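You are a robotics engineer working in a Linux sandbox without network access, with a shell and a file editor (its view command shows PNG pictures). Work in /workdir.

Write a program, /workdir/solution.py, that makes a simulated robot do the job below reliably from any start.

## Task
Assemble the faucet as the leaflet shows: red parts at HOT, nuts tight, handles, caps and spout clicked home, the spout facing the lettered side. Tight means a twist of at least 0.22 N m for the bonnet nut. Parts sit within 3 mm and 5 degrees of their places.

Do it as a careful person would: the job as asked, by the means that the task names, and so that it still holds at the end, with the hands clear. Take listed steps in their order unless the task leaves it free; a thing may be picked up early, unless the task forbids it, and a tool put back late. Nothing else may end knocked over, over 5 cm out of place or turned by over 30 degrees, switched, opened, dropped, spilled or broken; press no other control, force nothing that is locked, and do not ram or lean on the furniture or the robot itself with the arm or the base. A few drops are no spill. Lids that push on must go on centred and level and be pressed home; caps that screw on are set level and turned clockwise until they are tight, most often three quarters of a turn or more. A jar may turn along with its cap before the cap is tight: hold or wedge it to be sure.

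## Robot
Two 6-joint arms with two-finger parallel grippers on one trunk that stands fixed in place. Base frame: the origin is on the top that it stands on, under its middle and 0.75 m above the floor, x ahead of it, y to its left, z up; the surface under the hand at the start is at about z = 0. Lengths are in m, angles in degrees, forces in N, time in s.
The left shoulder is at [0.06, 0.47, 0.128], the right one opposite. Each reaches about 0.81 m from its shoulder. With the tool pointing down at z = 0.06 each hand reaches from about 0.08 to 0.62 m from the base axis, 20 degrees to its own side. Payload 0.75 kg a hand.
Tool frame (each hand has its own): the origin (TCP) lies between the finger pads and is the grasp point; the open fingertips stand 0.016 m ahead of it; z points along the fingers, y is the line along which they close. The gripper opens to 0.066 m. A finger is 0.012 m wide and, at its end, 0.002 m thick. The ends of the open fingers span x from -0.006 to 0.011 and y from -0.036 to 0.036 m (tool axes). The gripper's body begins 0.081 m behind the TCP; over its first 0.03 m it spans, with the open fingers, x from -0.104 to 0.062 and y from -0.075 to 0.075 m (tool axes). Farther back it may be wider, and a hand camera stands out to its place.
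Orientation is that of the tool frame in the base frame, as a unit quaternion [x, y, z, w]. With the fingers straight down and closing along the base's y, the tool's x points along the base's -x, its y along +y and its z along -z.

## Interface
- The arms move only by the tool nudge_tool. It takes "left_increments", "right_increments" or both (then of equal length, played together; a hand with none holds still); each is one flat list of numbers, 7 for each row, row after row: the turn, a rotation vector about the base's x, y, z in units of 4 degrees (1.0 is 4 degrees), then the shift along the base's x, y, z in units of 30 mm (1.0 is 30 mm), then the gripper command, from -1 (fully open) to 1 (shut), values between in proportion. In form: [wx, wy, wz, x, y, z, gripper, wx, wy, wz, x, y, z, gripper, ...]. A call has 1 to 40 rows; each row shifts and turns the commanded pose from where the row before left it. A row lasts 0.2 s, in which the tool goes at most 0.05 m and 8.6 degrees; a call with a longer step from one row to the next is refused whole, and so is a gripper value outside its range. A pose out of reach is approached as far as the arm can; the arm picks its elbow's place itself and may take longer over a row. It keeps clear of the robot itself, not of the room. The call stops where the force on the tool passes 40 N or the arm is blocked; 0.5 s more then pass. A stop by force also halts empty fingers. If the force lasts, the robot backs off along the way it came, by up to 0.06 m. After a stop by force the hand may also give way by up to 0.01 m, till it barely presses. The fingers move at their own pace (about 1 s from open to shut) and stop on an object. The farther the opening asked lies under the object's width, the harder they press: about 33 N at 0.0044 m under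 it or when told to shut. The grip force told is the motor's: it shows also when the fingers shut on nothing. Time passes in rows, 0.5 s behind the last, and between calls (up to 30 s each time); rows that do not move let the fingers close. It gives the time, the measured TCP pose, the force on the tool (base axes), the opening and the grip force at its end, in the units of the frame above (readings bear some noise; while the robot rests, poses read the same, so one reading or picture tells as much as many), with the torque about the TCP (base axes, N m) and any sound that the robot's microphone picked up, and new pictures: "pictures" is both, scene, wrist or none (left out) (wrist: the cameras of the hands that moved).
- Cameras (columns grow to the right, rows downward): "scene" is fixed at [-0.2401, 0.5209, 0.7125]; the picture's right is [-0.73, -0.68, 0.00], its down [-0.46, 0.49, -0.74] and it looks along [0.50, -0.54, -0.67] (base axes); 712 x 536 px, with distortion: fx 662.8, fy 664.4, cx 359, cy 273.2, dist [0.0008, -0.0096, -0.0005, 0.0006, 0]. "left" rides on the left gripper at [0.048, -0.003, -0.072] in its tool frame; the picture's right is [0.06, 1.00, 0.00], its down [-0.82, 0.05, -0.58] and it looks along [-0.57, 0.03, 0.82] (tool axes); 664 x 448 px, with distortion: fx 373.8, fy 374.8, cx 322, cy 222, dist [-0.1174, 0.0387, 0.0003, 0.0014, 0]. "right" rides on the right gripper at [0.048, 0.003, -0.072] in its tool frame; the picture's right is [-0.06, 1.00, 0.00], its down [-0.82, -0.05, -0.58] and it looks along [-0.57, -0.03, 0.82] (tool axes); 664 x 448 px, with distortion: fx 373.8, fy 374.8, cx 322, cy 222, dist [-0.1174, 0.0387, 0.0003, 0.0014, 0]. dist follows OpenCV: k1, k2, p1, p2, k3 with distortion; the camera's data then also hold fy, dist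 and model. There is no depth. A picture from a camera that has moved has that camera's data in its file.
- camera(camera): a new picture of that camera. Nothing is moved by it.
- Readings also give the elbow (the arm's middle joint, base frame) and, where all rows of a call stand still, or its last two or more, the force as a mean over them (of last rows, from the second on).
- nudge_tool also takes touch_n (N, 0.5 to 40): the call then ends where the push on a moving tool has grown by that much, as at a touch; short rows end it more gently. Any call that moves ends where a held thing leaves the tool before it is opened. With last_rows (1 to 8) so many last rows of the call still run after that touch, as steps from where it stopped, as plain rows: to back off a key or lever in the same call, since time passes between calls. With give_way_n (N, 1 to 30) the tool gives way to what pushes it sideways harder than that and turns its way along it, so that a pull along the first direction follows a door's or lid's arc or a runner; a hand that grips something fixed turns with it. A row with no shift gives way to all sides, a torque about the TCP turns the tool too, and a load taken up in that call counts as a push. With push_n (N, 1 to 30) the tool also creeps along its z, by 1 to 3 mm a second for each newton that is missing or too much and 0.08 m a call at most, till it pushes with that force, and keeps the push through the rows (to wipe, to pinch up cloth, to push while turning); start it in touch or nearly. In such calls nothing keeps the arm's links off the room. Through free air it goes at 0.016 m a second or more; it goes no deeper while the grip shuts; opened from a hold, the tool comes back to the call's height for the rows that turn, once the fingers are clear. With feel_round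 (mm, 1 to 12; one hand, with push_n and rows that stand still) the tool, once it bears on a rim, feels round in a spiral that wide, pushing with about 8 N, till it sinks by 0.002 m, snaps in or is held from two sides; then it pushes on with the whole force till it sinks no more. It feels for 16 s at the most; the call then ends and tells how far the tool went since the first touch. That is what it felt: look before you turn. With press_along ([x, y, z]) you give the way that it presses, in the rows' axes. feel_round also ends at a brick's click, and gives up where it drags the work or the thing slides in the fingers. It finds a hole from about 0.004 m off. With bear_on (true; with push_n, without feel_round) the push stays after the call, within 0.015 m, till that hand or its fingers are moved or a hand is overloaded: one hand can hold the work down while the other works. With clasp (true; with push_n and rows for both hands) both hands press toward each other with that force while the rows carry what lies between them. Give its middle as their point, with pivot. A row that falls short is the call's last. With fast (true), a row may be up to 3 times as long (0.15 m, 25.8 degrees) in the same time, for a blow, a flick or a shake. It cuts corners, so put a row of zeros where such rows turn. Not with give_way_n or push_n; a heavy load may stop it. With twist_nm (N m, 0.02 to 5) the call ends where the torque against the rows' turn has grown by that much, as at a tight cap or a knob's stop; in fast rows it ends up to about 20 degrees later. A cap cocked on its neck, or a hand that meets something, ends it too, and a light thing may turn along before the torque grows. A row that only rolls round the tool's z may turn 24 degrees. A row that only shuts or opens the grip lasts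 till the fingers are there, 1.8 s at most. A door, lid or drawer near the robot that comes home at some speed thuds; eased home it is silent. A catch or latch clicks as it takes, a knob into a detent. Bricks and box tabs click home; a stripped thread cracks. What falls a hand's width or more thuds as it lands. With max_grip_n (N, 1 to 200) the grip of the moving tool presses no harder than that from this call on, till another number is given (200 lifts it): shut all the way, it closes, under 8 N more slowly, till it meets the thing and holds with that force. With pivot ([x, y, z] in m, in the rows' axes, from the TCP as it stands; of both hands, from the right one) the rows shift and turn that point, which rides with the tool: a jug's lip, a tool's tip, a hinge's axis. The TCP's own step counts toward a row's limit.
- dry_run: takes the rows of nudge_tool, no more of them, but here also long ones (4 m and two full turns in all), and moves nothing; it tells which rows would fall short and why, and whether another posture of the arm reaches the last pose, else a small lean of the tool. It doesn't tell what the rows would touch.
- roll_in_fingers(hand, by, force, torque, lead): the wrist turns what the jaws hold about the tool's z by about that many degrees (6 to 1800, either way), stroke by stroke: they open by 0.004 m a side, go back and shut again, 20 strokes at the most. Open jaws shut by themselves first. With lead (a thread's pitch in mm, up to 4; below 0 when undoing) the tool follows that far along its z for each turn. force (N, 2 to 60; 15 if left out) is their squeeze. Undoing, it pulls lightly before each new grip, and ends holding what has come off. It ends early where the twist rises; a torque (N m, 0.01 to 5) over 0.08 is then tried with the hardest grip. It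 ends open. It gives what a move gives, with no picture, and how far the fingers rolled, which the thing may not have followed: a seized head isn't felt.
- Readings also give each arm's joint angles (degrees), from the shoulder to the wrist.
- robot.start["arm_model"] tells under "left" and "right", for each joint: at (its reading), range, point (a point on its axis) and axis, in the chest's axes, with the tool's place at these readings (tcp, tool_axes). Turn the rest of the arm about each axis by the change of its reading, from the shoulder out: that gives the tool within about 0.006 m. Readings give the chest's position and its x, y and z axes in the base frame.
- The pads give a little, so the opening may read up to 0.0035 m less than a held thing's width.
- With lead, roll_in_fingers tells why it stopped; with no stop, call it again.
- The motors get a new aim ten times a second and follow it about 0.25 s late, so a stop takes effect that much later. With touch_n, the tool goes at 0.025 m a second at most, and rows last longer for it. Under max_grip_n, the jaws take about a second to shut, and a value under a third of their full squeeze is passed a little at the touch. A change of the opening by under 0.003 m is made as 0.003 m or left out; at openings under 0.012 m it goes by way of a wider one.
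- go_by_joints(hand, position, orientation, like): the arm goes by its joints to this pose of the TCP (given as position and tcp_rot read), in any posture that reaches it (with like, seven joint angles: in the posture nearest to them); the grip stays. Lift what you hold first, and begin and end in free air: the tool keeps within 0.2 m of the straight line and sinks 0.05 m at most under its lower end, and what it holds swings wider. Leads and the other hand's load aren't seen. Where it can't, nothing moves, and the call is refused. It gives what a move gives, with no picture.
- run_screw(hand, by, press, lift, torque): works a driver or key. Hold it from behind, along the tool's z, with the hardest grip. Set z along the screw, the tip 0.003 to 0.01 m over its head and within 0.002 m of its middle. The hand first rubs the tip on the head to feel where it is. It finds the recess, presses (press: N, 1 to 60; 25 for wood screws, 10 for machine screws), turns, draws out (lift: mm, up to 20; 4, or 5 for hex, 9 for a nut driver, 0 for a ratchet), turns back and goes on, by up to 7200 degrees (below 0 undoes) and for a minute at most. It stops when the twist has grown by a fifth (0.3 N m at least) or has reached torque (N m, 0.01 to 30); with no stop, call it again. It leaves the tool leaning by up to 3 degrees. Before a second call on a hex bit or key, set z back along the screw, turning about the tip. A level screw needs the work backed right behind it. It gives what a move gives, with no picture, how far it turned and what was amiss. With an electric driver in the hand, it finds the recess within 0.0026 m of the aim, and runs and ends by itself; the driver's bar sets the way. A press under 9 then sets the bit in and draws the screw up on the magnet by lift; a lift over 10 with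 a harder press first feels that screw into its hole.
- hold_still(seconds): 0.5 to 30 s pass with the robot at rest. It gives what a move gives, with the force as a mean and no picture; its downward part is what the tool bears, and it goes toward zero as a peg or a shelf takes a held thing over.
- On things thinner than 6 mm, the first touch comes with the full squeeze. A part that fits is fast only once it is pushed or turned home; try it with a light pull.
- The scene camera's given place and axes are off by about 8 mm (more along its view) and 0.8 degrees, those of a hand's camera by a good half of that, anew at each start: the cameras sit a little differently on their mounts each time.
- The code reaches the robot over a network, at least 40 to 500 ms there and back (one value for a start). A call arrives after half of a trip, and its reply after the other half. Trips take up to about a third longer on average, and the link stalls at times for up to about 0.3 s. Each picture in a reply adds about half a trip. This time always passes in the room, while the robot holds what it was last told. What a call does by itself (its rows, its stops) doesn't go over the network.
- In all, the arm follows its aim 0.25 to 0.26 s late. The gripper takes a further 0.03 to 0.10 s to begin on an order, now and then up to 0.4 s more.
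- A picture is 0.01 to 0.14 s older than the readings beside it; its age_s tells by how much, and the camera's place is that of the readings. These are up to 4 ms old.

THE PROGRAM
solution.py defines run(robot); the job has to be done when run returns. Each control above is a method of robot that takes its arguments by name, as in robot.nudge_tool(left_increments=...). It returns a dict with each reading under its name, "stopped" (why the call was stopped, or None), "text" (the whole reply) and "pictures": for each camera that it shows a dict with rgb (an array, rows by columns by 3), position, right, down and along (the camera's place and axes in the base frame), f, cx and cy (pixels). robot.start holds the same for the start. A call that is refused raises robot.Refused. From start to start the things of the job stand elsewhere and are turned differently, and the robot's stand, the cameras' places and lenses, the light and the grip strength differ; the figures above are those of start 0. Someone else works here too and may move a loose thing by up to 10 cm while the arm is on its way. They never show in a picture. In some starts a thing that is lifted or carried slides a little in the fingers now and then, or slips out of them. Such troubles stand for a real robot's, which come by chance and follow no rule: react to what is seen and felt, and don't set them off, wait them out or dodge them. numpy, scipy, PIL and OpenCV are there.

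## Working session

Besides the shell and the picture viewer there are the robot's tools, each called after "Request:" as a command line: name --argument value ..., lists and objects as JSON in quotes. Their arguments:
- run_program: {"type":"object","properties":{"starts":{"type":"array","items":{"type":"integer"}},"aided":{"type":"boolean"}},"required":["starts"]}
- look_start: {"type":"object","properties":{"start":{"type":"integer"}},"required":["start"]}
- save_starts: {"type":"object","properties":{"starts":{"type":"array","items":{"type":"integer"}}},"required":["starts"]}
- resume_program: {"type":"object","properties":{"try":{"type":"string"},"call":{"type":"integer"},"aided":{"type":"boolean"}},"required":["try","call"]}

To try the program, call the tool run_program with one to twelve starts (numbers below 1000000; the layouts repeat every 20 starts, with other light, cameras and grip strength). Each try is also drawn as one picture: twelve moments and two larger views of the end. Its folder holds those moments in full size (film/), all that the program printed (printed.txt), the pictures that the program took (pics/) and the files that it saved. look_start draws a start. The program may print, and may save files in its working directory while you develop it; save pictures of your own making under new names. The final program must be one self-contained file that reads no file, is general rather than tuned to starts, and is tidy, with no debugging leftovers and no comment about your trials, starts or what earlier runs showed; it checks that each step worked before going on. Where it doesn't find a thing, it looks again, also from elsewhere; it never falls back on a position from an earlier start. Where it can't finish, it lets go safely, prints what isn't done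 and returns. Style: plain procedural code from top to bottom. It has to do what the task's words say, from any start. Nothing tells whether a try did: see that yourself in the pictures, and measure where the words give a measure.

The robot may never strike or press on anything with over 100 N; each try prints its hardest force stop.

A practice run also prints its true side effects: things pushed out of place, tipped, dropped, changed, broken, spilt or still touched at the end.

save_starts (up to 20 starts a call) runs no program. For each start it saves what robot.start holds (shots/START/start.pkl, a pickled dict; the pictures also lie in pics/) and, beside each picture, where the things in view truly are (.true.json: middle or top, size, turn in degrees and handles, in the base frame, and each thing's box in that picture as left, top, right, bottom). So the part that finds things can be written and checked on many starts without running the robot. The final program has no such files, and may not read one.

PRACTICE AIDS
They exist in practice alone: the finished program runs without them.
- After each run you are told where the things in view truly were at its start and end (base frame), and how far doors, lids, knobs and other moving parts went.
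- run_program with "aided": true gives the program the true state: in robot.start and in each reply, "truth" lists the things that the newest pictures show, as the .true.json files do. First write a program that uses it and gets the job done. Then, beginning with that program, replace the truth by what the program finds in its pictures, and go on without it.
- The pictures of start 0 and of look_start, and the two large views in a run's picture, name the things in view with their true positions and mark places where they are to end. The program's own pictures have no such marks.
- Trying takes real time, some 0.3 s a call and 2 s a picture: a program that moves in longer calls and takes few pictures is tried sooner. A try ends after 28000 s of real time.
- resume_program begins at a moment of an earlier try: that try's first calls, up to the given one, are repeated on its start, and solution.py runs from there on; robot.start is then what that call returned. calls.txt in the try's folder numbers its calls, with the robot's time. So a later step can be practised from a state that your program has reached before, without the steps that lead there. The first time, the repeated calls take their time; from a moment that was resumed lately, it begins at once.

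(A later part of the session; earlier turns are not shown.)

Request:
run_program --starts '[1,3,4,5,8,11,15,16,19]' --aided true

```text
start 1: the program ran to its end; ended at 125 s after 56 calls; force stops 0; side effects: none; picture: runs/022_start1/film.png
truly, at the start (base frame, m): faucet body middle [0.31, -0.07, 0.04], turned -90.0 degrees; hot valve middle [0.453, 0.306, 0.035], turned 9.0 degrees; bell cover middle [0.47, 0.236, 0.026], turned -138.0 degrees; cold valve middle [0.422, 0.052, 0.01], turned 2.0 degrees; bell cover middle [0.269, 0.139, 0.026], turned -177.0 degrees; spout sleeve middle [0.223, -0.451, 0.02], turned -1.0 degrees; bonnet nut middle [0.365, 0.204, 0.016], turned -24.0 degrees; cross handle middle [0.361, -0.294, 0.021], turned -97.0 degrees; hot index cap middle [0.231, -0.378, 0.015], turned -86.0 degrees; bonnet nut middle [0.321, 0.289, 0.016], turned -7.0 degrees; cross handle middle [0.327, -0.44, 0.021], turned 83.0 degrees; cold index cap middle [0.277, -0.278, 0.015], turned -97.0 degrees; gooseneck spout middle [0.444, -0.351, 0.104], turned -7.0 degrees; faucet valve board middle [0.345, 0.223, 0.004], turned -90.0 degrees; faucet leaflet middle [0.621, -0.035, 0.133], turned -91.0 degrees; faucet trim board middle [0.352, -0.363, 0.015], turned -97.0 degrees
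truly, at the end (base frame, m): faucet body middle [0.31, -0.07, 0.04], turned -90.0 degrees; hot valve middle [0.453, 0.306, 0.035], turned 9.0 degrees; bell cover middle [0.47, 0.236, 0.026], turned -138.0 degrees; cold valve middle [0.422, 0.052, 0.01], turned 2.0 degrees; bell cover middle [0.269, 0.139, 0.026], turned -177.0 degrees; spout sleeve middle [0.223, -0.451, 0.02], turned -1.0 degrees; bonnet nut middle [0.365, 0.204, 0.016], turned -24.0 degrees; cross handle middle [0.361, -0.294, 0.021], turned -97.0 degrees; hot index cap middle [0.231, -0.378, 0.015], turned -86.0 degrees; bonnet nut middle [0.321, 0.289, 0.016], turned -7.0 degrees; cross handle middle [0.327, -0.44, 0.021], turned 83.0 degrees; cold index cap middle [0.277, -0.278, 0.015], turned -97.0 degrees; gooseneck spout middle [0.444, -0.351, 0.104], turned -7.0 degrees; faucet trim board middle [0.352, -0.363, 0.015], turned -97.0 degrees; faucet valve board middle [0.345, 0.223, 0.004], turned -90.0 degrees; checked towel middle [0.641, 0.404, 0.019], its own corners [[0.602, 0.506, 0.001], [0.549, 0.411, 0.001], [0.719, 0.351, 0.01], [0.722, 0.385, 0.001]], 22% lying open

start 3: the program ran to its end; ended at 112 s after 56 calls; force stops 0; side effects: none; picture: runs/022_start3/film.png
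truly, at the start (base frame, m): faucet body middle [0.31, -0.07, 0.04], turned -90.0 degrees; hot valve middle [0.503, 0.258, 0.01], turned -85.0 degrees; bell cover middle [0.284, 0.311, 0.026], turned 87.0 degrees; cold valve middle [0.282, 0.113, 0.035], turned 105.0 degrees; bell cover middle [0.433, 0.12, 0.026], turned -78.0 degrees; spout sleeve middle [0.299, -0.475, 0.02], turned -70.0 degrees; bonnet nut middle [0.346, 0.12, 0.016], turned 141.0 degrees; cross handle middle [0.335, -0.302, 0.021], turned 116.0 degrees; bonnet nut middle [0.332, 0.235, 0.016], turned -85.0 degrees; cross handle middle [0.353, -0.408, 0.021], turned 2.0 degrees; cold index cap middle [0.196, -0.246, 0.007], turned -136.0 degrees; gooseneck spout middle [0.447, -0.333, 0.104], turned 0.0 degrees; faucet valve board middle [0.332, 0.23, 0.004], turned -85.0 degrees; faucet trim board middle [0.358, -0.358, 0.015], turned -90.0 degrees; faucet leaflet middle [0.625, -0.048, 0.133], turned -92.0 degrees
truly, at the end (base frame, m): faucet body middle [0.31, -0.07, 0.04], turned -90.0 degrees; hot valve middle [0.503, 0.258, 0.01], turned -85.0 degrees; bell cover middle [0.284, 0.311, 0.026], turned 87.0 degrees; cold valve middle [0.282, 0.113, 0.035], turned 105.0 degrees; bell cover middle [0.433, 0.12, 0.026], turned -78.0 degrees; spout sleeve middle [0.299, -0.475, 0.02], turned -70.0 degrees; bonnet nut middle [0.346, 0.12, 0.016], turned 141.0 degrees; cross handle middle [0.335, -0.302, 0.021], turned 116.0 degrees; hot index cap middle [0.198, -0.341, 0.007], turned -135.0 degrees; bonnet nut middle [0.332, 0.235, 0.016], turned -85.0 degrees; cross handle middle [0.353, -0.408, 0.021], turned 2.0 degrees; cold index cap middle [0.196, -0.246, 0.007], turned -136.0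 degrees; gooseneck spout middle [0.447, -0.333, 0.104], turned 0.0 degrees; faucet trim board middle [0.358, -0.358, 0.015], turned -90.0 degrees; faucet valve board middle [0.332, 0.23, 0.004], turned -85.0 degrees; checked towel middle [0.641, 0.404, 0.019], its own corners [[0.602, 0.506, 0.001], [0.549, 0.411, 0.001], [0.719, 0.351, 0.01], [0.722, 0.385, 0.001]], 22% lying open

start 4: the program ran to its end; ended at 131 s after 56 calls; force stops 0; side effects: none; picture: runs/022_start4/film.png
truly, at the start (base frame, m): faucet body middle [0.324, -0.067, 0.04], turned -84.0 degrees; hot valve middle [0.365, 0.147, 0.035], turned 60.0 degrees; bell cover middle [0.43, 0.15, 0.026], turned -90.0 degrees; cold valve middle [0.466, 0.209, 0.035], turned -62.0 degrees; bell cover middle [0.408, 0.22, 0.026], turned -166.0 degrees; spout sleeve middle [0.219, -0.385, 0.018], turned 110.0 degrees; bonnet nut middle [0.312, 0.228, 0.016], turned 49.0 degrees; cross handle middle [0.311, -0.302, 0.021], turned -12.0 degrees; hot index cap middle [0.274, -0.382, 0.015], turned -83.0 degrees; bonnet nut middle [0.297, 0.32, 0.016], turned -74.0 degrees; cross handle middle [0.382, -0.387, 0.021], turned 79.0 degrees; cold index cap middle [0.213, -0.326, 0.011], turned -101.0 degrees; gooseneck spout middle [0.446, -0.352, 0.104], turned 7.0 degrees; faucet valve board middle [0.345, 0.22, 0.004], turned -90.0 degrees; faucet leaflet middle [0.615, -0.07, 0.133], turned -90.0 degrees; faucet trim board middle [0.36, -0.387, 0.015], turned -83.0 degrees
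truly, at the end (base frame, m): faucet body middle [0.324, -0.067, 0.04], turned -84.0 degrees; hot valve middle [0.365, 0.147, 0.035], turned 60.0 degrees; bell cover middle [0.43, 0.15, 0.026], turned -90.0 degrees; cold valve middle [0.466, 0.209, 0.035], turned -62.0 degrees; bell cover middle [0.408, 0.22, 0.026], turned -166.0 degrees; spout sleeve middle [0.219, -0.385, 0.018], turned 110.0 degrees; bonnet nut middle [0.312, 0.228, 0.016], turned 49.0 degrees; cross handle middle [0.311, -0.302, 0.021], turned -12.0 degrees; hot index cap middle [0.274, -0.382, 0.015], turned -83.0 degrees; bonnet nut middle [0.297, 0.32, 0.016], turned -74.0 degrees; cross handle middle [0.382, -0.387, 0.021], turned 79.0 degrees; cold index cap middle [0.213, -0.326, 0.011], turned -101.0 degrees; gooseneck spout middle [0.446, -0.352, 0.104], turned 7.0 degrees; faucet trim board middle [0.36, -0.387, 0.015], turned -83.0 degrees; faucet valve board middle [0.345, 0.22, 0.004], turned -90.0 degrees; checked towel middle [0.641, 0.404, 0.019], its own corners [[0.602, 0.506, 0.001], [0.548, 0.411, 0.001], [0.719, 0.351, 0.01], [0.722, 0.385, 0.001]], 22% lying open

start 5: the program ran to its end; ended at 121 s after 55 calls; force stops 0; side effects: none; picture: runs/022_start5/film.png
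truly, at the start (base frame, m): faucet body middle [0.275, -0.112, 0.04], turned -96.0 degrees; hot valve middle [0.243, 0.173, 0.035], turned -20.0 degrees; bell cover middle [0.416, 0.291, 0.023], turned -177.0 degrees; cold valve middle [0.371, 0.074, 0.035], turned 42.0 degrees; bell cover middle [0.412, 0.156, 0.026], turned -178.0 degrees; spout sleeve middle [0.225, -0.532, 0.02], turned 3.0 degrees; bonnet nut middle [0.317, 0.199, 0.016], turned -42.0 degrees; cross handle middle [0.28, -0.355, 0.021], turned 162.0 degrees; hot index cap middle [0.199, -0.411, 0.015], turned -5.0 degrees; bonnet nut middle [0.23, 0.256, 0.016], turned 49.0 degrees; cross handle middle [0.296, -0.439, 0.021], turned -91.0 degrees; cold index cap middle [0.199, -0.359, 0.015], turned -128.0 degrees; gooseneck spout middle [0.387, -0.391, 0.104], turned -1.0 degrees; faucet valve board middle [0.285, 0.188, 0.004], turned -96.0 degrees; faucet leaflet middle [0.559, 0.004, 0.133], turned -87.0 degrees; faucet trim board middle [0.296, -0.414, 0.015], turned -91.0 degrees
truly, at the end (base frame, m): faucet body middle [0.275, -0.112, 0.04], turned -96.0 degrees; hot valve middle [0.243, 0.173, 0.035], turned -20.0 degrees; bell cover middle [0.416, 0.291, 0.023], turned -177.0 degrees; cold valve middle [0.371, 0.074, 0.035], turned 42.0 degrees; bell cover middle [0.412, 0.156, 0.026], turned -178.0 degrees; spout sleeve middle [0.225, -0.532, 0.02], turned 3.0 degrees; bonnet nut middle [0.317, 0.199, 0.016], turned -42.0 degrees; cross handle middle [0.28, -0.355, 0.021], turned 162.0 degrees; hot index cap middle [0.199, -0.411, 0.015], turned -5.0 degrees; bonnet nut middle [0.23, 0.256, 0.016], turned 49.0 degrees; cross handle middle [0.296, -0.439, 0.021], turned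 -91.0 degrees; cold index cap middle [0.199, -0.359, 0.015], turned -128.0 degrees; gooseneck spout middle [0.387, -0.391, 0.104], turned -1.0 degrees; faucet trim board middle [0.296, -0.414, 0.015], turned -91.0 degrees; faucet valve board middle [0.285, 0.188, 0.004], turned -96.0 degrees; checked towel middle [0.591, 0.354, 0.019], its own corners [[0.552, 0.456, 0.001], [0.498, 0.361, 0.001], [0.669, 0.301, 0.009], [0.67, 0.336, 0.001]], 22% lying open

start 8: the program ran to its end; ended at 144 s after 56 calls; force stops 0; side effects: none; picture: runs/022_start8/film.png
truly, at the start (base frame, m): faucet body middle [0.31, -0.07, 0.04], turned -90.0 degrees; hot valve middle [0.328, 0.277, 0.035], turned -10.0 degrees; bell cover middle [0.267, 0.263, 0.026], turned 41.0 degrees; cold valve middle [0.415, 0.298, 0.035], turned -112.0 degrees; bell cover middle [0.245, 0.177, 0.026], turned 87.0 degrees; spout sleeve middle [0.23, -0.483, 0.017], turned -177.0 degrees; bonnet nut middle [0.365, 0.129, 0.016], turned 107.0 degrees; cross handle middle [0.299, -0.275, 0.021], turned 148.0 degrees; hot index cap middle [0.275, -0.389, 0.015], turned 95.0 degrees; bonnet nut middle [0.356, 0.201, 0.016], turned 25.0 degrees; cross handle middle [0.365, -0.479, 0.021], turned 12.0 degrees; cold index cap middle [0.232, -0.302, 0.012], turned 83.0 degrees; gooseneck spout middle [0.456, -0.352, 0.104], turned -3.0 degrees; faucet valve board middle [0.345, 0.22, 0.004], turned -90.0 degrees; faucet leaflet middle [0.614, -0.122, 0.133], turned -90.0 degrees; faucet trim board middle [0.365, -0.372, 0.015], turned -93.0 degrees
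truly, at the end (base frame, m): faucet body middle [0.31, -0.07, 0.04], turned -90.0 degrees; hot valve middle [0.328, 0.277, 0.035], turned -10.0 degrees; bell cover middle [0.267, 0.263, 0.026], turned 41.0 degrees; cold valve middle [0.415, 0.298, 0.035], turned -112.0 degrees; bell cover middle [0.245, 0.177, 0.026], turned 87.0 degrees; spout sleeve middle [0.23, -0.483, 0.017], turned -177.0 degrees; bonnet nut middle [0.365, 0.129, 0.016], turned 107.0 degrees; cross handle middle [0.299, -0.275, 0.021], turned 148.0 degrees; hot index cap middle [0.275, -0.389, 0.015], turned 95.0 degrees; bonnet nut middle [0.356, 0.201, 0.016], turned 25.0 degrees; cross handle middle [0.365, -0.479, 0.021], turned 12.0 degrees; cold index cap middle [0.232, -0.302, 0.012], turned 83.0 degrees; gooseneck spout middle [0.456, -0.352, 0.104], turned -3.0 degrees; faucet trim board middle [0.365, -0.372, 0.015], turned -93.0 degrees; faucet valve board middle [0.345, 0.22, 0.004], turned -90.0 degrees; checked towel middle [0.641, 0.404, 0.019], its own corners [[0.602, 0.506, 0.001], [0.549, 0.411, 0.001], [0.719, 0.351, 0.01], [0.722, 0.385, 0.001]], 22% lying open

start 11: the program ran to its end; ended at 116 s after 53 calls; force stops 0; side effects: none; picture: runs/022_start11/film.png
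truly, at the start (base frame, m): faucet body middle [0.31, -0.12, 0.04], turned -90.0 degrees; hot valve middle [0.338, 0.035, 0.028], turned -156.0 degrees; bell cover middle [0.408, 0.073, 0.026], turned 83.0 degrees; cold valve middle [0.238, 0.243, 0.035], turned 144.0 degrees; bell cover middle [0.239, 0.074, 0.026], turned -145.0 degrees; spout sleeve middle [0.205, -0.528, 0.017], turned 176.0 degrees; bonnet nut middle [0.313, 0.105, 0.016], turned -8.0 degrees; cross handle middle [0.366, -0.36, 0.021], turned 89.0 degrees; hot index cap middle [0.3, -0.416, 0.015], turned 179.0 degrees; bonnet nut middle [0.342, 0.244, 0.016], turned 153.0 degrees; cross handle middle [0.358, -0.483, 0.021], turned -77.0 degrees; cold index cap middle [0.225, -0.335, 0.015], turned 135.0 degrees; gooseneck spout middle [0.435, -0.385, 0.104], turned 0.0 degrees; faucet valve board middle [0.338, 0.174, 0.004], turned -87.0 degrees; faucet leaflet middle [0.614, -0.048, 0.133], turned -91.0 degrees; faucet trim board middle [0.345, -0.41, 0.015], turned -90.0 degrees
truly, at the end (base frame, m): faucet body middle [0.31, -0.12, 0.04], turned -90.0 degrees; hot valve middle [0.338, 0.035, 0.028], turned -156.0 degrees; bell cover middle [0.408, 0.073, 0.026], turned 83.0 degrees; cold valve middle [0.238, 0.243, 0.035], turned 144.0 degrees; bell cover middle [0.239, 0.074, 0.026], turned -145.0 degrees; spout sleeve middle [0.205, -0.528, 0.017], turned 176.0 degrees; bonnet nut middle [0.313, 0.105, 0.016], turned -8.0 degrees; cross handle middle [0.366, -0.36, 0.021], turned 89.0 degrees; hot index cap middle [0.3, -0.416, 0.015], turned 179.0 degrees; bonnet nut middle [0.342, 0.244, 0.016], turned 153.0 degrees; cross handle middle [0.358, -0.483, 0.021], turned -77.0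 degrees; cold index cap middle [0.225, -0.335, 0.015], turned 135.0 degrees; gooseneck spout middle [0.435, -0.385, 0.104], turned 0.0 degrees; faucet trim board middle [0.345, -0.41, 0.015], turned -90.0 degrees; faucet valve board middle [0.338, 0.174, 0.004], turned -87.0 degrees; checked towel middle [0.641, 0.354, 0.019], its own corners [[0.602, 0.456, 0.001], [0.548, 0.361, 0.001], [0.719, 0.301, 0.01], [0.722, 0.335, 0.001]], 22% lying open

start 15: the program ran to its end; ended at 125 s after 56 calls; force stops 0; side effects: none; picture: runs/022_start15/film.png
truly, at the start (base frame, m): faucet body middle [0.26, -0.12, 0.04], turned -90.0 degrees; hot valve middle [0.396, 0.111, 0.035], turned -101.0 degrees; bell cover middle [0.238, 0.271, 0.026], turned -172.0 degrees; cold valve middle [0.261, 0.033, 0.029], turned -126.0 degrees; bell cover middle [0.436, 0.223, 0.023], turned -56.0 degrees; spout sleeve middle [0.252, -0.523, 0.02], turned -81.0 degrees; bonnet nut middle [0.346, 0.103, 0.016], turned -18.0 degrees; cross handle middle [0.306, -0.331, 0.021], turned 65.0 degrees; hot index cap middle [0.176, -0.396, 0.015], turned 168.0 degrees; bonnet nut middle [0.346, 0.188, 0.016], turned 150.0 degrees; cross handle middle [0.278, -0.426, 0.021], turned -140.0 degrees; gooseneck spout middle [0.392, -0.406, 0.104], turned -3.0 degrees; faucet valve board middle [0.295, 0.17, 0.004], turned -90.0 degrees; faucet leaflet middle [0.582, -0.169, 0.133], turned -90.0 degrees; faucet trim board middle [0.301, -0.425, 0.015], turned -93.0 degrees
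truly, at the end (base frame, m): faucet body middle [0.26, -0.12, 0.04], turned -90.0 degrees; hot valve middle [0.396, 0.111, 0.035], turned -101.0 degrees; bell cover middle [0.238, 0.271, 0.026], turned -172.0 degrees; cold valve middle [0.261, 0.033, 0.029], turned -126.0 degrees; bell cover middle [0.436, 0.223, 0.023], turned -56.0 degrees; spout sleeve middle [0.252, -0.523, 0.02], turned -81.0 degrees; bonnet nut middle [0.346, 0.103, 0.016], turned -18.0 degrees; cross handle middle [0.306, -0.331, 0.021], turned 65.0 degrees; hot index cap middle [0.176, -0.396, 0.015], turned 168.0 degrees; bonnet nut middle [0.346, 0.188, 0.016], turned 150.0 degrees; cross handle middle [0.278, -0.426, 0.021], turned -140.0 degrees; cold index cap middle [0.212, -0.311, 0.015], turned 3.0 degrees; gooseneck spout middle [0.392, -0.406, 0.104], turned -3.0 degrees; faucet trim board middle [0.301, -0.425, 0.015], turned -93.0 degrees; faucet valve board middle [0.295, 0.17, 0.004], turned -90.0 degrees; faucet leaflet middle [0.582, -0.169, 0.133], turned -90.0 degrees

start 16: the program ran to its end; ended at 136 s after 56 calls; force stops 0; side effects: none; picture: runs/022_start16/film.png
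truly, at the start (base frame, m): faucet body middle [0.282, -0.108, 0.04], turned -93.0 degrees; hot valve middle [0.319, 0.134, 0.035], turned 106.0 degrees; bell cover middle [0.421, 0.046, 0.022], turned -81.0 degrees; cold valve middle [0.272, 0.203, 0.035], turned 97.0 degrees; bell cover middle [0.342, 0.259, 0.026], turned -132.0 degrees; spout sleeve middle [0.149, -0.322, 0.017], turned -178.0 degrees; bonnet nut middle [0.315, 0.078, 0.016], turned -128.0 degrees; cross handle middle [0.277, -0.346, 0.021], turned -133.0 degrees; bonnet nut middle [0.248, 0.255, 0.016], turned 84.0 degrees; cross handle middle [0.249, -0.506, 0.021], turned 112.0 degrees; cold index cap middle [0.203, -0.324, 0.015], turned -136.0 degrees; gooseneck spout middle [0.387, -0.387, 0.104], turned 4.0 degrees; faucet valve board middle [0.295, 0.17, 0.004], turned -90.0 degrees; faucet leaflet middle [0.571, -0.083, 0.133], turned -89.0 degrees; faucet trim board middle [0.299, -0.418, 0.015], turned -86.0 degrees; checked towel middle [0.591, 0.354, 0.019], its own corners [[0.552, 0.456, 0.001], [0.499, 0.361, 0.001], [0.669, 0.301, 0.01], [0.672, 0.335, 0.001]], 22% lying open
truly, at the end (base frame, m): faucet body middle [0.282, -0.108, 0.04], turned -93.0 degrees; hot valve middle [0.319, 0.134, 0.035], turned 106.0 degrees; bell cover middle [0.421, 0.046, 0.022], turned -81.0 degrees; cold valve middle [0.272, 0.203, 0.035], turned 97.0 degrees; bell cover middle [0.342, 0.259, 0.026], turned -132.0 degrees; spout sleeve middle [0.149, -0.322, 0.017], turned -178.0 degrees; bonnet nut middle [0.315, 0.078, 0.016], turned -128.0 degrees; cross handle middle [0.277, -0.346, 0.021], turned -133.0 degrees; hot index cap middle [0.214, -0.383, 0.015], turned 164.0 degrees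; bonnet nut middle [0.248, 0.255, 0.016], turned 84.0 degrees; cross handle middle [0.249, -0.506, 0.021], turned 112.0 degrees; cold index cap middle [0.203, -0.324, 0.015], turned -136.0 degrees; gooseneck spout middle [0.387, -0.387, 0.104], turned 4.0 degrees; faucet trim board middle [0.299, -0.418, 0.015], turned -86.0 degrees; faucet valve board middle [0.295, 0.17, 0.004], turned -90.0 degrees; checked towel middle [0.591, 0.354, 0.019], its own corners [[0.552, 0.456, 0.001], [0.499, 0.361, 0.001], [0.669, 0.301, 0.01], [0.672, 0.335, 0.001]], 22% lying open

start 19: the program ran to its end; ended at 114 s after 56 calls; force stops 0; side effects: none; picture: runs/022_start19/film.png
truly, at the start (base frame, m): faucet body middle [0.31, 0.03, 0.04], turned -90.0 degrees; hot valve middle [0.444, 0.344, 0.035], turned 85.0 degrees; bell cover middle [0.4, 0.25, 0.026], turned -120.0 degrees; cold valve middle [0.227, 0.335, 0.035], turned 100.0 degrees; bell cover middle [0.487, 0.287, 0.023], turned 82.0 degrees; spout sleeve middle [0.407, -0.37, 0.02], turned 37.0 degrees; bonnet nut middle [0.315, 0.219, 0.016], turned 139.0 degrees; cross handle middle [0.346, -0.196, 0.021], turned -90.0 degrees; hot index cap middle [0.185, -0.264, 0.007], turned 100.0 degrees; bonnet nut middle [0.341, 0.41, 0.016], turned 164.0 degrees; cross handle middle [0.346, -0.291, 0.021], turned -90.0 degrees; cold index cap middle [0.225, -0.159, 0.015], turned 139.0 degrees; gooseneck spout middle [0.436, -0.241, 0.104], turned 0.0 degrees; faucet valve board middle [0.345, 0.32, 0.004], turned -90.0 degrees; faucet trim board middle [0.346, -0.266, 0.015], turned -90.0 degrees
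truly, at the end (base frame, m): faucet body middle [0.31, 0.03, 0.04], turned -90.0 degrees; hot valve middle [0.444, 0.344, 0.035], turned 85.0 degrees; bell cover middle [0.4, 0.25, 0.026], turned -120.0 degrees; cold valve middle [0.227, 0.335, 0.035], turned 100.0 degrees; bell cover middle [0.487, 0.287, 0.023], turned 82.0 degrees; spout sleeve middle [0.407, -0.37, 0.02], turned 37.0 degrees; bonnet nut middle [0.315, 0.219, 0.016], turned 139.0 degrees; cross handle middle [0.346, -0.196, 0.021], turned -90.0 degrees; hot index cap middle [0.185, -0.264, 0.007], turned 100.0 degrees; bonnet nut middle [0.341, 0.41, 0.016], turned 164.0 degrees; cross handle middle [0.346, -0.291, 0.021], turned -90.0 degrees; cold index cap middle [0.225, -0.159, 0.015], turned 139.0 degrees; gooseneck spout middle [0.436, -0.241, 0.104], turned 0.0 degrees; faucet valve board middle [0.345, 0.32, 0.004], turned -90.0 degrees; faucet trim board middle [0.346, -0.266, 0.015], turned -90.0 degrees; checked towel middle [0.641, 0.504, 0.019], its own corners [[0.602, 0.606, 0.001], [0.549, 0.511, 0.001], [0.719, 0.451, 0.01], [0.722, 0.485, 0.001]], 22% lying open
```

```bash
cd /workdir; ls; wc -l src/*.py; cat build.sh
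```

```text
__pycache__
bodyfit.py
build.sh
bundle.py
dev.py
devrun.py
fit1.py
fit2.py
fit3.py
fit4.py
fitshape.py
kin.py
last.sh
offline.py
pics
prog.py
runs
shots
solution.py
src
start0
stiff.py
tmp
tools_mosaic.py
vis.py
   90 src/10_geom.py
  225 src/20_arm.py
  141 src/30_see.py
  165 src/40_body.py
  127 src/45_parts.py
  174 src/50_paths.py
   38 src/55_calib.py
   39 src/70_grasp.py
  999 total
#!/bin/bash
cd /workdir; cat src/[0-9]*.py > prog.py
```

```bash
cd /workdir; cat src/10_geom.py src/20_arm.py
```

```text
from types import SimpleNamespace

import cv2
import numpy as np
from scipy.spatial.transform import Rotation

MM = 0.001
UP = np.array([0.0, 0.0, 1.0])
HANDS = ("left", "right")
SIDE = {"left": 1, "right": -1}
S = SimpleNamespace()  # what the program knows about the robot and the work


class GiveUp(Exception):
    """A step cannot be finished."""


# ---------------------------------------------------------------- geometry

def unit(v):
    v = np.asarray(v, float)
    return v / (np.linalg.norm(v, axis=-1, keepdims=True) + 1e-12)


def spin(axis, degrees):
    """Rotation matrix about an axis."""
    x, y, z = unit(axis)
    k = np.array([[0, -z, y], [z, 0, -x], [-y, x, 0]])
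    a = np.radians(degrees)
    return np.eye(3) + np.sin(a) * k + (1 - np.cos(a)) * k @ k


def pose(position, rotation=np.eye(3)):
    T = np.eye(4)
    T[:3, :3], T[:3, 3] = rotation, position
    return T


def inverse(T):
    return pose(-T[:3, :3].T @ T[:3, 3], T[:3, :3].T)


def apply(T, points):
    return np.asarray(points) @ T[:3, :3].T + T[:3, 3]


def shifted(T, offset):
    return pose(T[:3, 3] + offset, T[:3, :3])


def twist(x):
    """Pose from a shift and a rotation vector."""
    return pose(x[:3], Rotation.from_rotvec(x[3:]).as_matrix())


def difference(A, B):
    """Shift and rotation vector, in base axes, that lead from pose A to pose B."""
    return np.r_[B[:3, 3] - A[:3, 3], Rotation.from_matrix(B[:3, :3] @ A[:3, :3].T).as_rotvec()]


def nudged(T, x):
    """T shifted, and turned about its own origin, in base axes."""
    return pose(T[:3, 3] + x[:3], Rotation.from_rotvec(x[3:]).as_matrix() @ T[:3, :3])


def angle(a, b):
    return np.degrees(np.arccos(np.clip(unit(a) @ unit(b), -1, 1)))


def swing(a, b):
    """The smallest rotation that turns direction a into direction b."""
    axis = np.cross(a, b)
    if np.linalg.norm(axis) < 1e-9:
        axis = np.cross(a, [0.3, 0.9, 0.1])
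    return spin(axis, angle(a, b))


def heading(v):
    return np.degrees(np.arctan2(v[1], v[0]))


def wrapped(degrees, period=360.0):
    return (degrees + period / 2) % period - period / 2


def facing(yaw, pitch=0.0):
    """Tool pointing down with its camera looking along yaw; pitch raises the fingers that way."""
    return spin(UP, yaw) @ spin([0, 1, 0], 180.0 - pitch)


# ---------------------------------------------------------------- the arms

JOINTS = [0, 1, 3, 4, 5, 6]
LAG = np.radians([0.14, 1.0, 0.33, 0.15, 0.21, 0.14])  # how far each joint trails its command
EFFORT = np.radians([0.7, 0.6, 0.8, 1.5, 1.2, 1.5]) ** -2  # reluctance to use each joint for a fine correction
STIFFNESS = np.array([43.0, 265.0, 227.0, 10.4, 37.0, 10.4])  # N m per radian
SWIVEL = np.radians([-58.0, 75.0])  # beyond this the first joint meets the trunk
OPEN = 0.066


def load_arm(start, hand):
    """Joint axes, limits and camera mount of one arm, with an empty calibration."""
    model, chest = start["arm_model"][hand], np.array(start["chest position"])
    axes = unit(np.array(model["axis"])[JOINTS])
    tool = Rotation.from_matrix(np.array(model["tool_axes"]).T).as_matrix()
    cross = np.array([[[0, -z, y], [z, 0, -x], [-y, x, 0]] for x, y, z in axes])
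    picture = start["pictures"][hand]
    camera = np.array([picture["right"], picture["down"], picture["along"]]).T
    arm = SimpleNamespace(
        zero=np.radians(model["at"])[JOINTS], limits=np.radians(model["range"])[JOINTS],
        points=np.array(model["point"])[JOINTS] + chest, axes=axes, cross=cross, square=cross @ cross,
        tool=pose(np.array(model["tcp"]) + chest, tool), error=np.zeros(12), lead=np.zeros(6),
        opening=OPEN, held=None, grip=np.eye(4))
    arm.q = arm.zero.copy()
    arm.mount = inverse(arm.tool) @ pose(picture["position"], Rotation.from_matrix(camera).as_matrix())
    return arm


def forward(hand, q):
    """Tool pose at joint angles q, and a point on and the direction of each joint's axis."""
    arm = S.arm[hand]
    a = (q - arm.zero)[:, None, None]
    turns = np.eye(3) + np.sin(a) * arm.cross + (1 - np.cos(a)) * arm.square
    R, t = np.eye(3), np.zeros(3)
    points, axes = np.empty((6, 3)), np.empty((6, 3))
    for i in range(6):
        points[i], axes[i] = R @ arm.points[i] + t, R @ arm.axes[i]
        R = R @ turns[i]
        t = points[i] - R @ arm.points[i]
    return pose(t, R) @ arm.tool, points, axes


def jacobian(T, points, axes):
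    return np.r_[np.cross(axes, T[:3, 3] - points).T, axes.T]


def tool_pose(hand, q=None):
    """Where the tool truly is when the joints read q."""
    arm = S.arm[hand]
    return forward(hand, (arm.q if q is None else q) + arm.error[:6])[0]


def camera_mount(hand):
    arm = S.arm[hand]
    return arm.mount @ twist(arm.error[6:])


def solve_arm(hand, T, near):
    """Joint readings near the given ones that truly put the tool at T; None if there are none."""
    arm = S.arm[hand]
    q = near + arm.error[:6]
    for _ in range(25):
        F, points, axes = forward(hand, q)
        miss = difference(F, T)
        if np.abs(miss).max() < 2e-5:
            q = q - arm.error[:6]
            inside = (q > arm.limits[:, 0] + 0.05) & (q < arm.limits[:, 1] - 0.05)
            return q if inside.all() and q[2] > np.radians(20) else None
        J = jacobian(F, points, axes)
        step = np.linalg.solve(J.T @ J + 1e-5 * np.eye(6), J.T @ miss)
        q = q + step * min(1.0, 0.5 / np.abs(step).max())
    return None


def posture(hand, T):
    """Joint readings for T with the elbow up and the wrist not flipped; None if out of reach."""
    arm = S.arm[hand]
    out = T[:3, 3] - 0.2 * T[:3, 2] - arm.points[1]
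    if np.linalg.norm(out) > 0.597:
        return None
    bearing = heading(out) * arm.axes[0, 2]
    q = np.radians([bearing, 15.0, 80.0, 0.0, 85.0, 0.0])
    F = forward(hand, q)[0]
    across = swing(F[:3, 2], T[:3, 2]) @ F[:3, :3]
    q[5] = np.arctan2(across[:, 1] @ T[:3, 0], across[:, 0] @ T[:3, 0]) * np.sign(arm.axes[5] @ arm.tool[:3, 2])
    q = solve_arm(hand, T, q)
    return q if q is not None and q[4] > np.radians(15) and SWIVEL[0] < q[0] < SWIVEL[1] else None


def take_readings(reply):
    """Refine each arm's rounded joint angles with its finer position reading."""
    S.reply = reply
    for hand, arm in S.arm.items():
        q = np.radians(reply[hand + "_joint angles"])[JOINTS]
        T = pose(reply[hand + "_position"], Rotation.from_quat(reply[hand + "_tcp_rot"]).as_matrix())
        F, points, axes = forward(hand, q)
        J, weight = jacobian(F, points, axes), np.array([30.0, 30.0, 30.0, 0.7, 0.7, 0.7])
        arm.q = q + np.linalg.solve(J.T * weight @ J + np.eye(6), J.T * weight @ difference(F, T))
        arm.width = reply[hand + "_grip_width"]


def grip_value(hand):
    return float(np.clip(1 - 2 * S.arm[hand].opening / OPEN, -1, 1))


def send(hand, commands, **options):
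    """Run joint commands as rows; the arm's lead keeps account of how far its command lies ahead of it."""
    arm = S.arm[hand]
    command = arm.q + arm.lead
    for first in range(0, len(commands), 40):
        rows = []
        for goal in commands[first:first + 40]:
            step = difference(forward(hand, command)[0], forward(hand, goal)[0])
            rows += [*(np.degrees(step[3:]) / 4), *(step[:3] / 0.03), grip_value(hand)]
            command = goal
        reply = S.robot.nudge_tool(**{hand + "_increments": [float(x) for x in rows]}, **options)
        take_readings(reply)
        if "out of reach" in reply["text"] and not reply["stopped"]:
            reply["stopped"] = "out of reach"
        arm.lead = np.zeros(6) if reply["stopped"] else command - arm.q
        if reply["stopped"]:
            break
    return reply


def play(hand, path, contact=False, **options):
    """Follow a path of joint readings, each command leading its joint by the friction lag."""
    arm = S.arm[hand]
    q, lead, commands = arm.q, np.clip(arm.lead, -LAG, LAG), []
    if np.abs(arm.lead - lead).max() > np.radians(0.5):
        commands = swept(hand, q + arm.lead, q + lead)
    for goal in path:
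        lead = np.clip(lead + 8 * (goal - q), -LAG, LAG)
        commands.append(goal + lead)
        q = goal
    reply = send(hand, commands, **options)
    if not contact:
        arm.lead = np.clip(arm.lead, -LAG, LAG)
    return reply


def stay(hand, rows=1, **options):
    """Keep the arm's command as it is."""
    arm = S.arm[hand]
    return send(hand, [arm.q + arm.lead] * rows, **options)


def push(hand, T, force, rows=6, **options):
    """Aim at pose T while pressing with this force (base axes); gives the force that is felt."""
    arm = S.arm[hand]
    goal = solve_arm(hand, T, arm.q)
    if goal is None:
        raise GiveUp("a place is out of the %s arm's reach" % hand)
    torque = jacobian(*forward(hand, goal + arm.error[:6]))[:3].T @ force
    command = goal + torque / STIFFNESS + np.clip(2 * torque / STIFFNESS, -LAG, LAG)
    send(hand, list(np.linspace(arm.q + arm.lead, command, rows + 1)[1:]), **options)
    return felt(hand)


def felt(hand):
    return np.array(S.reply.get(hand + "_mean force", S.reply[hand + "_contact_force"]))


def relax(hand):
    """Take the load off the arm where it stands."""
    arm = S.arm[hand]
    return send(hand, swept(hand, arm.q + arm.lead, arm.q))


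def straight(hand, A, B, near, step=0.02, turn=5.0):
    """Joint readings along the straight line from pose A to pose B; None if it leaves the reach."""
    d = difference(A, B)
    count = int(max(1, np.ceil(np.linalg.norm(d[:3]) / step), np.ceil(np.degrees(np.linalg.norm(d[3:])) / turn)))
    path = []
    for k in range(1, count + 1):
        near = solve_arm(hand, nudged(A, d * k / count), near)
        if near is None:
            return None
        path.append(near)
    return path


def swept(hand, start, goal):
    """Joint readings evenly spaced from start to goal, each within a row of the one before."""
    poses = [forward(hand, q)[0] for q in np.linspace(start, goal, 7)]
    steps = np.array([difference(A, B) for A, B in zip(poses, poses[1:])])
    rows = 6 * max(np.linalg.norm(steps[:, :3], axis=1).max() / 0.03, np.linalg.norm(steps[:, 3:], axis=1).max() / 0.1)
    return list(np.linspace(start, goal, int(rows) + 2)[1:])


def glide(hand, T, step=0.02, turn=5.0, **options):
    """Move the tool in a straight line to T."""
    path = straight(hand, tool_pose(hand), T, S.arm[hand].q, step, turn)
    if path is None:
        raise GiveUp("a place is out of the %s arm's reach" % hand)
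    return play(hand, path, **options)


def settle(hand, T, within=0.7 * MM, height=1.5 * MM, point=np.zeros(3), tries=10):
    """Correct the pose until the given point of the tool lies where T puts it, sparing the stiff joints."""
    arm = S.arm[hand]
    for _ in range(tries):
        now, joints, axes = forward(hand, arm.q + arm.error[:6])
        miss = difference(now @ pose(point), T @ pose(point))
        if np.hypot(*miss[:2]) < within and abs(miss[2]) < height and np.linalg.norm(miss[3:]) < np.radians(1.2):
            return True
        scale = 1 / np.array([within, within, 1.5 * height, 0.025, 0.025, 0.025])
        J, miss = jacobian(now @ pose(point), joints, axes) * scale[:, None], miss * scale
        change = np.zeros(6)
        for moving in (slice(None), None):
            if moving is None:
                moving = np.abs(change) > np.radians(0.05)
            A, change = J[:, moving], np.zeros(6)
            change[moving] = np.linalg.solve(A.T @ A + np.diag(EFFORT[moving]), A.T @ miss)
        play(hand, swept(hand, arm.q, arm.q + change))
    return False


def set_fingers(hand, opening, **options):
    """Open or shut the fingers with the arm at rest."""
    arm = S.arm[hand]
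    arm.opening = opening
    return stay(hand, 3, **options)
```

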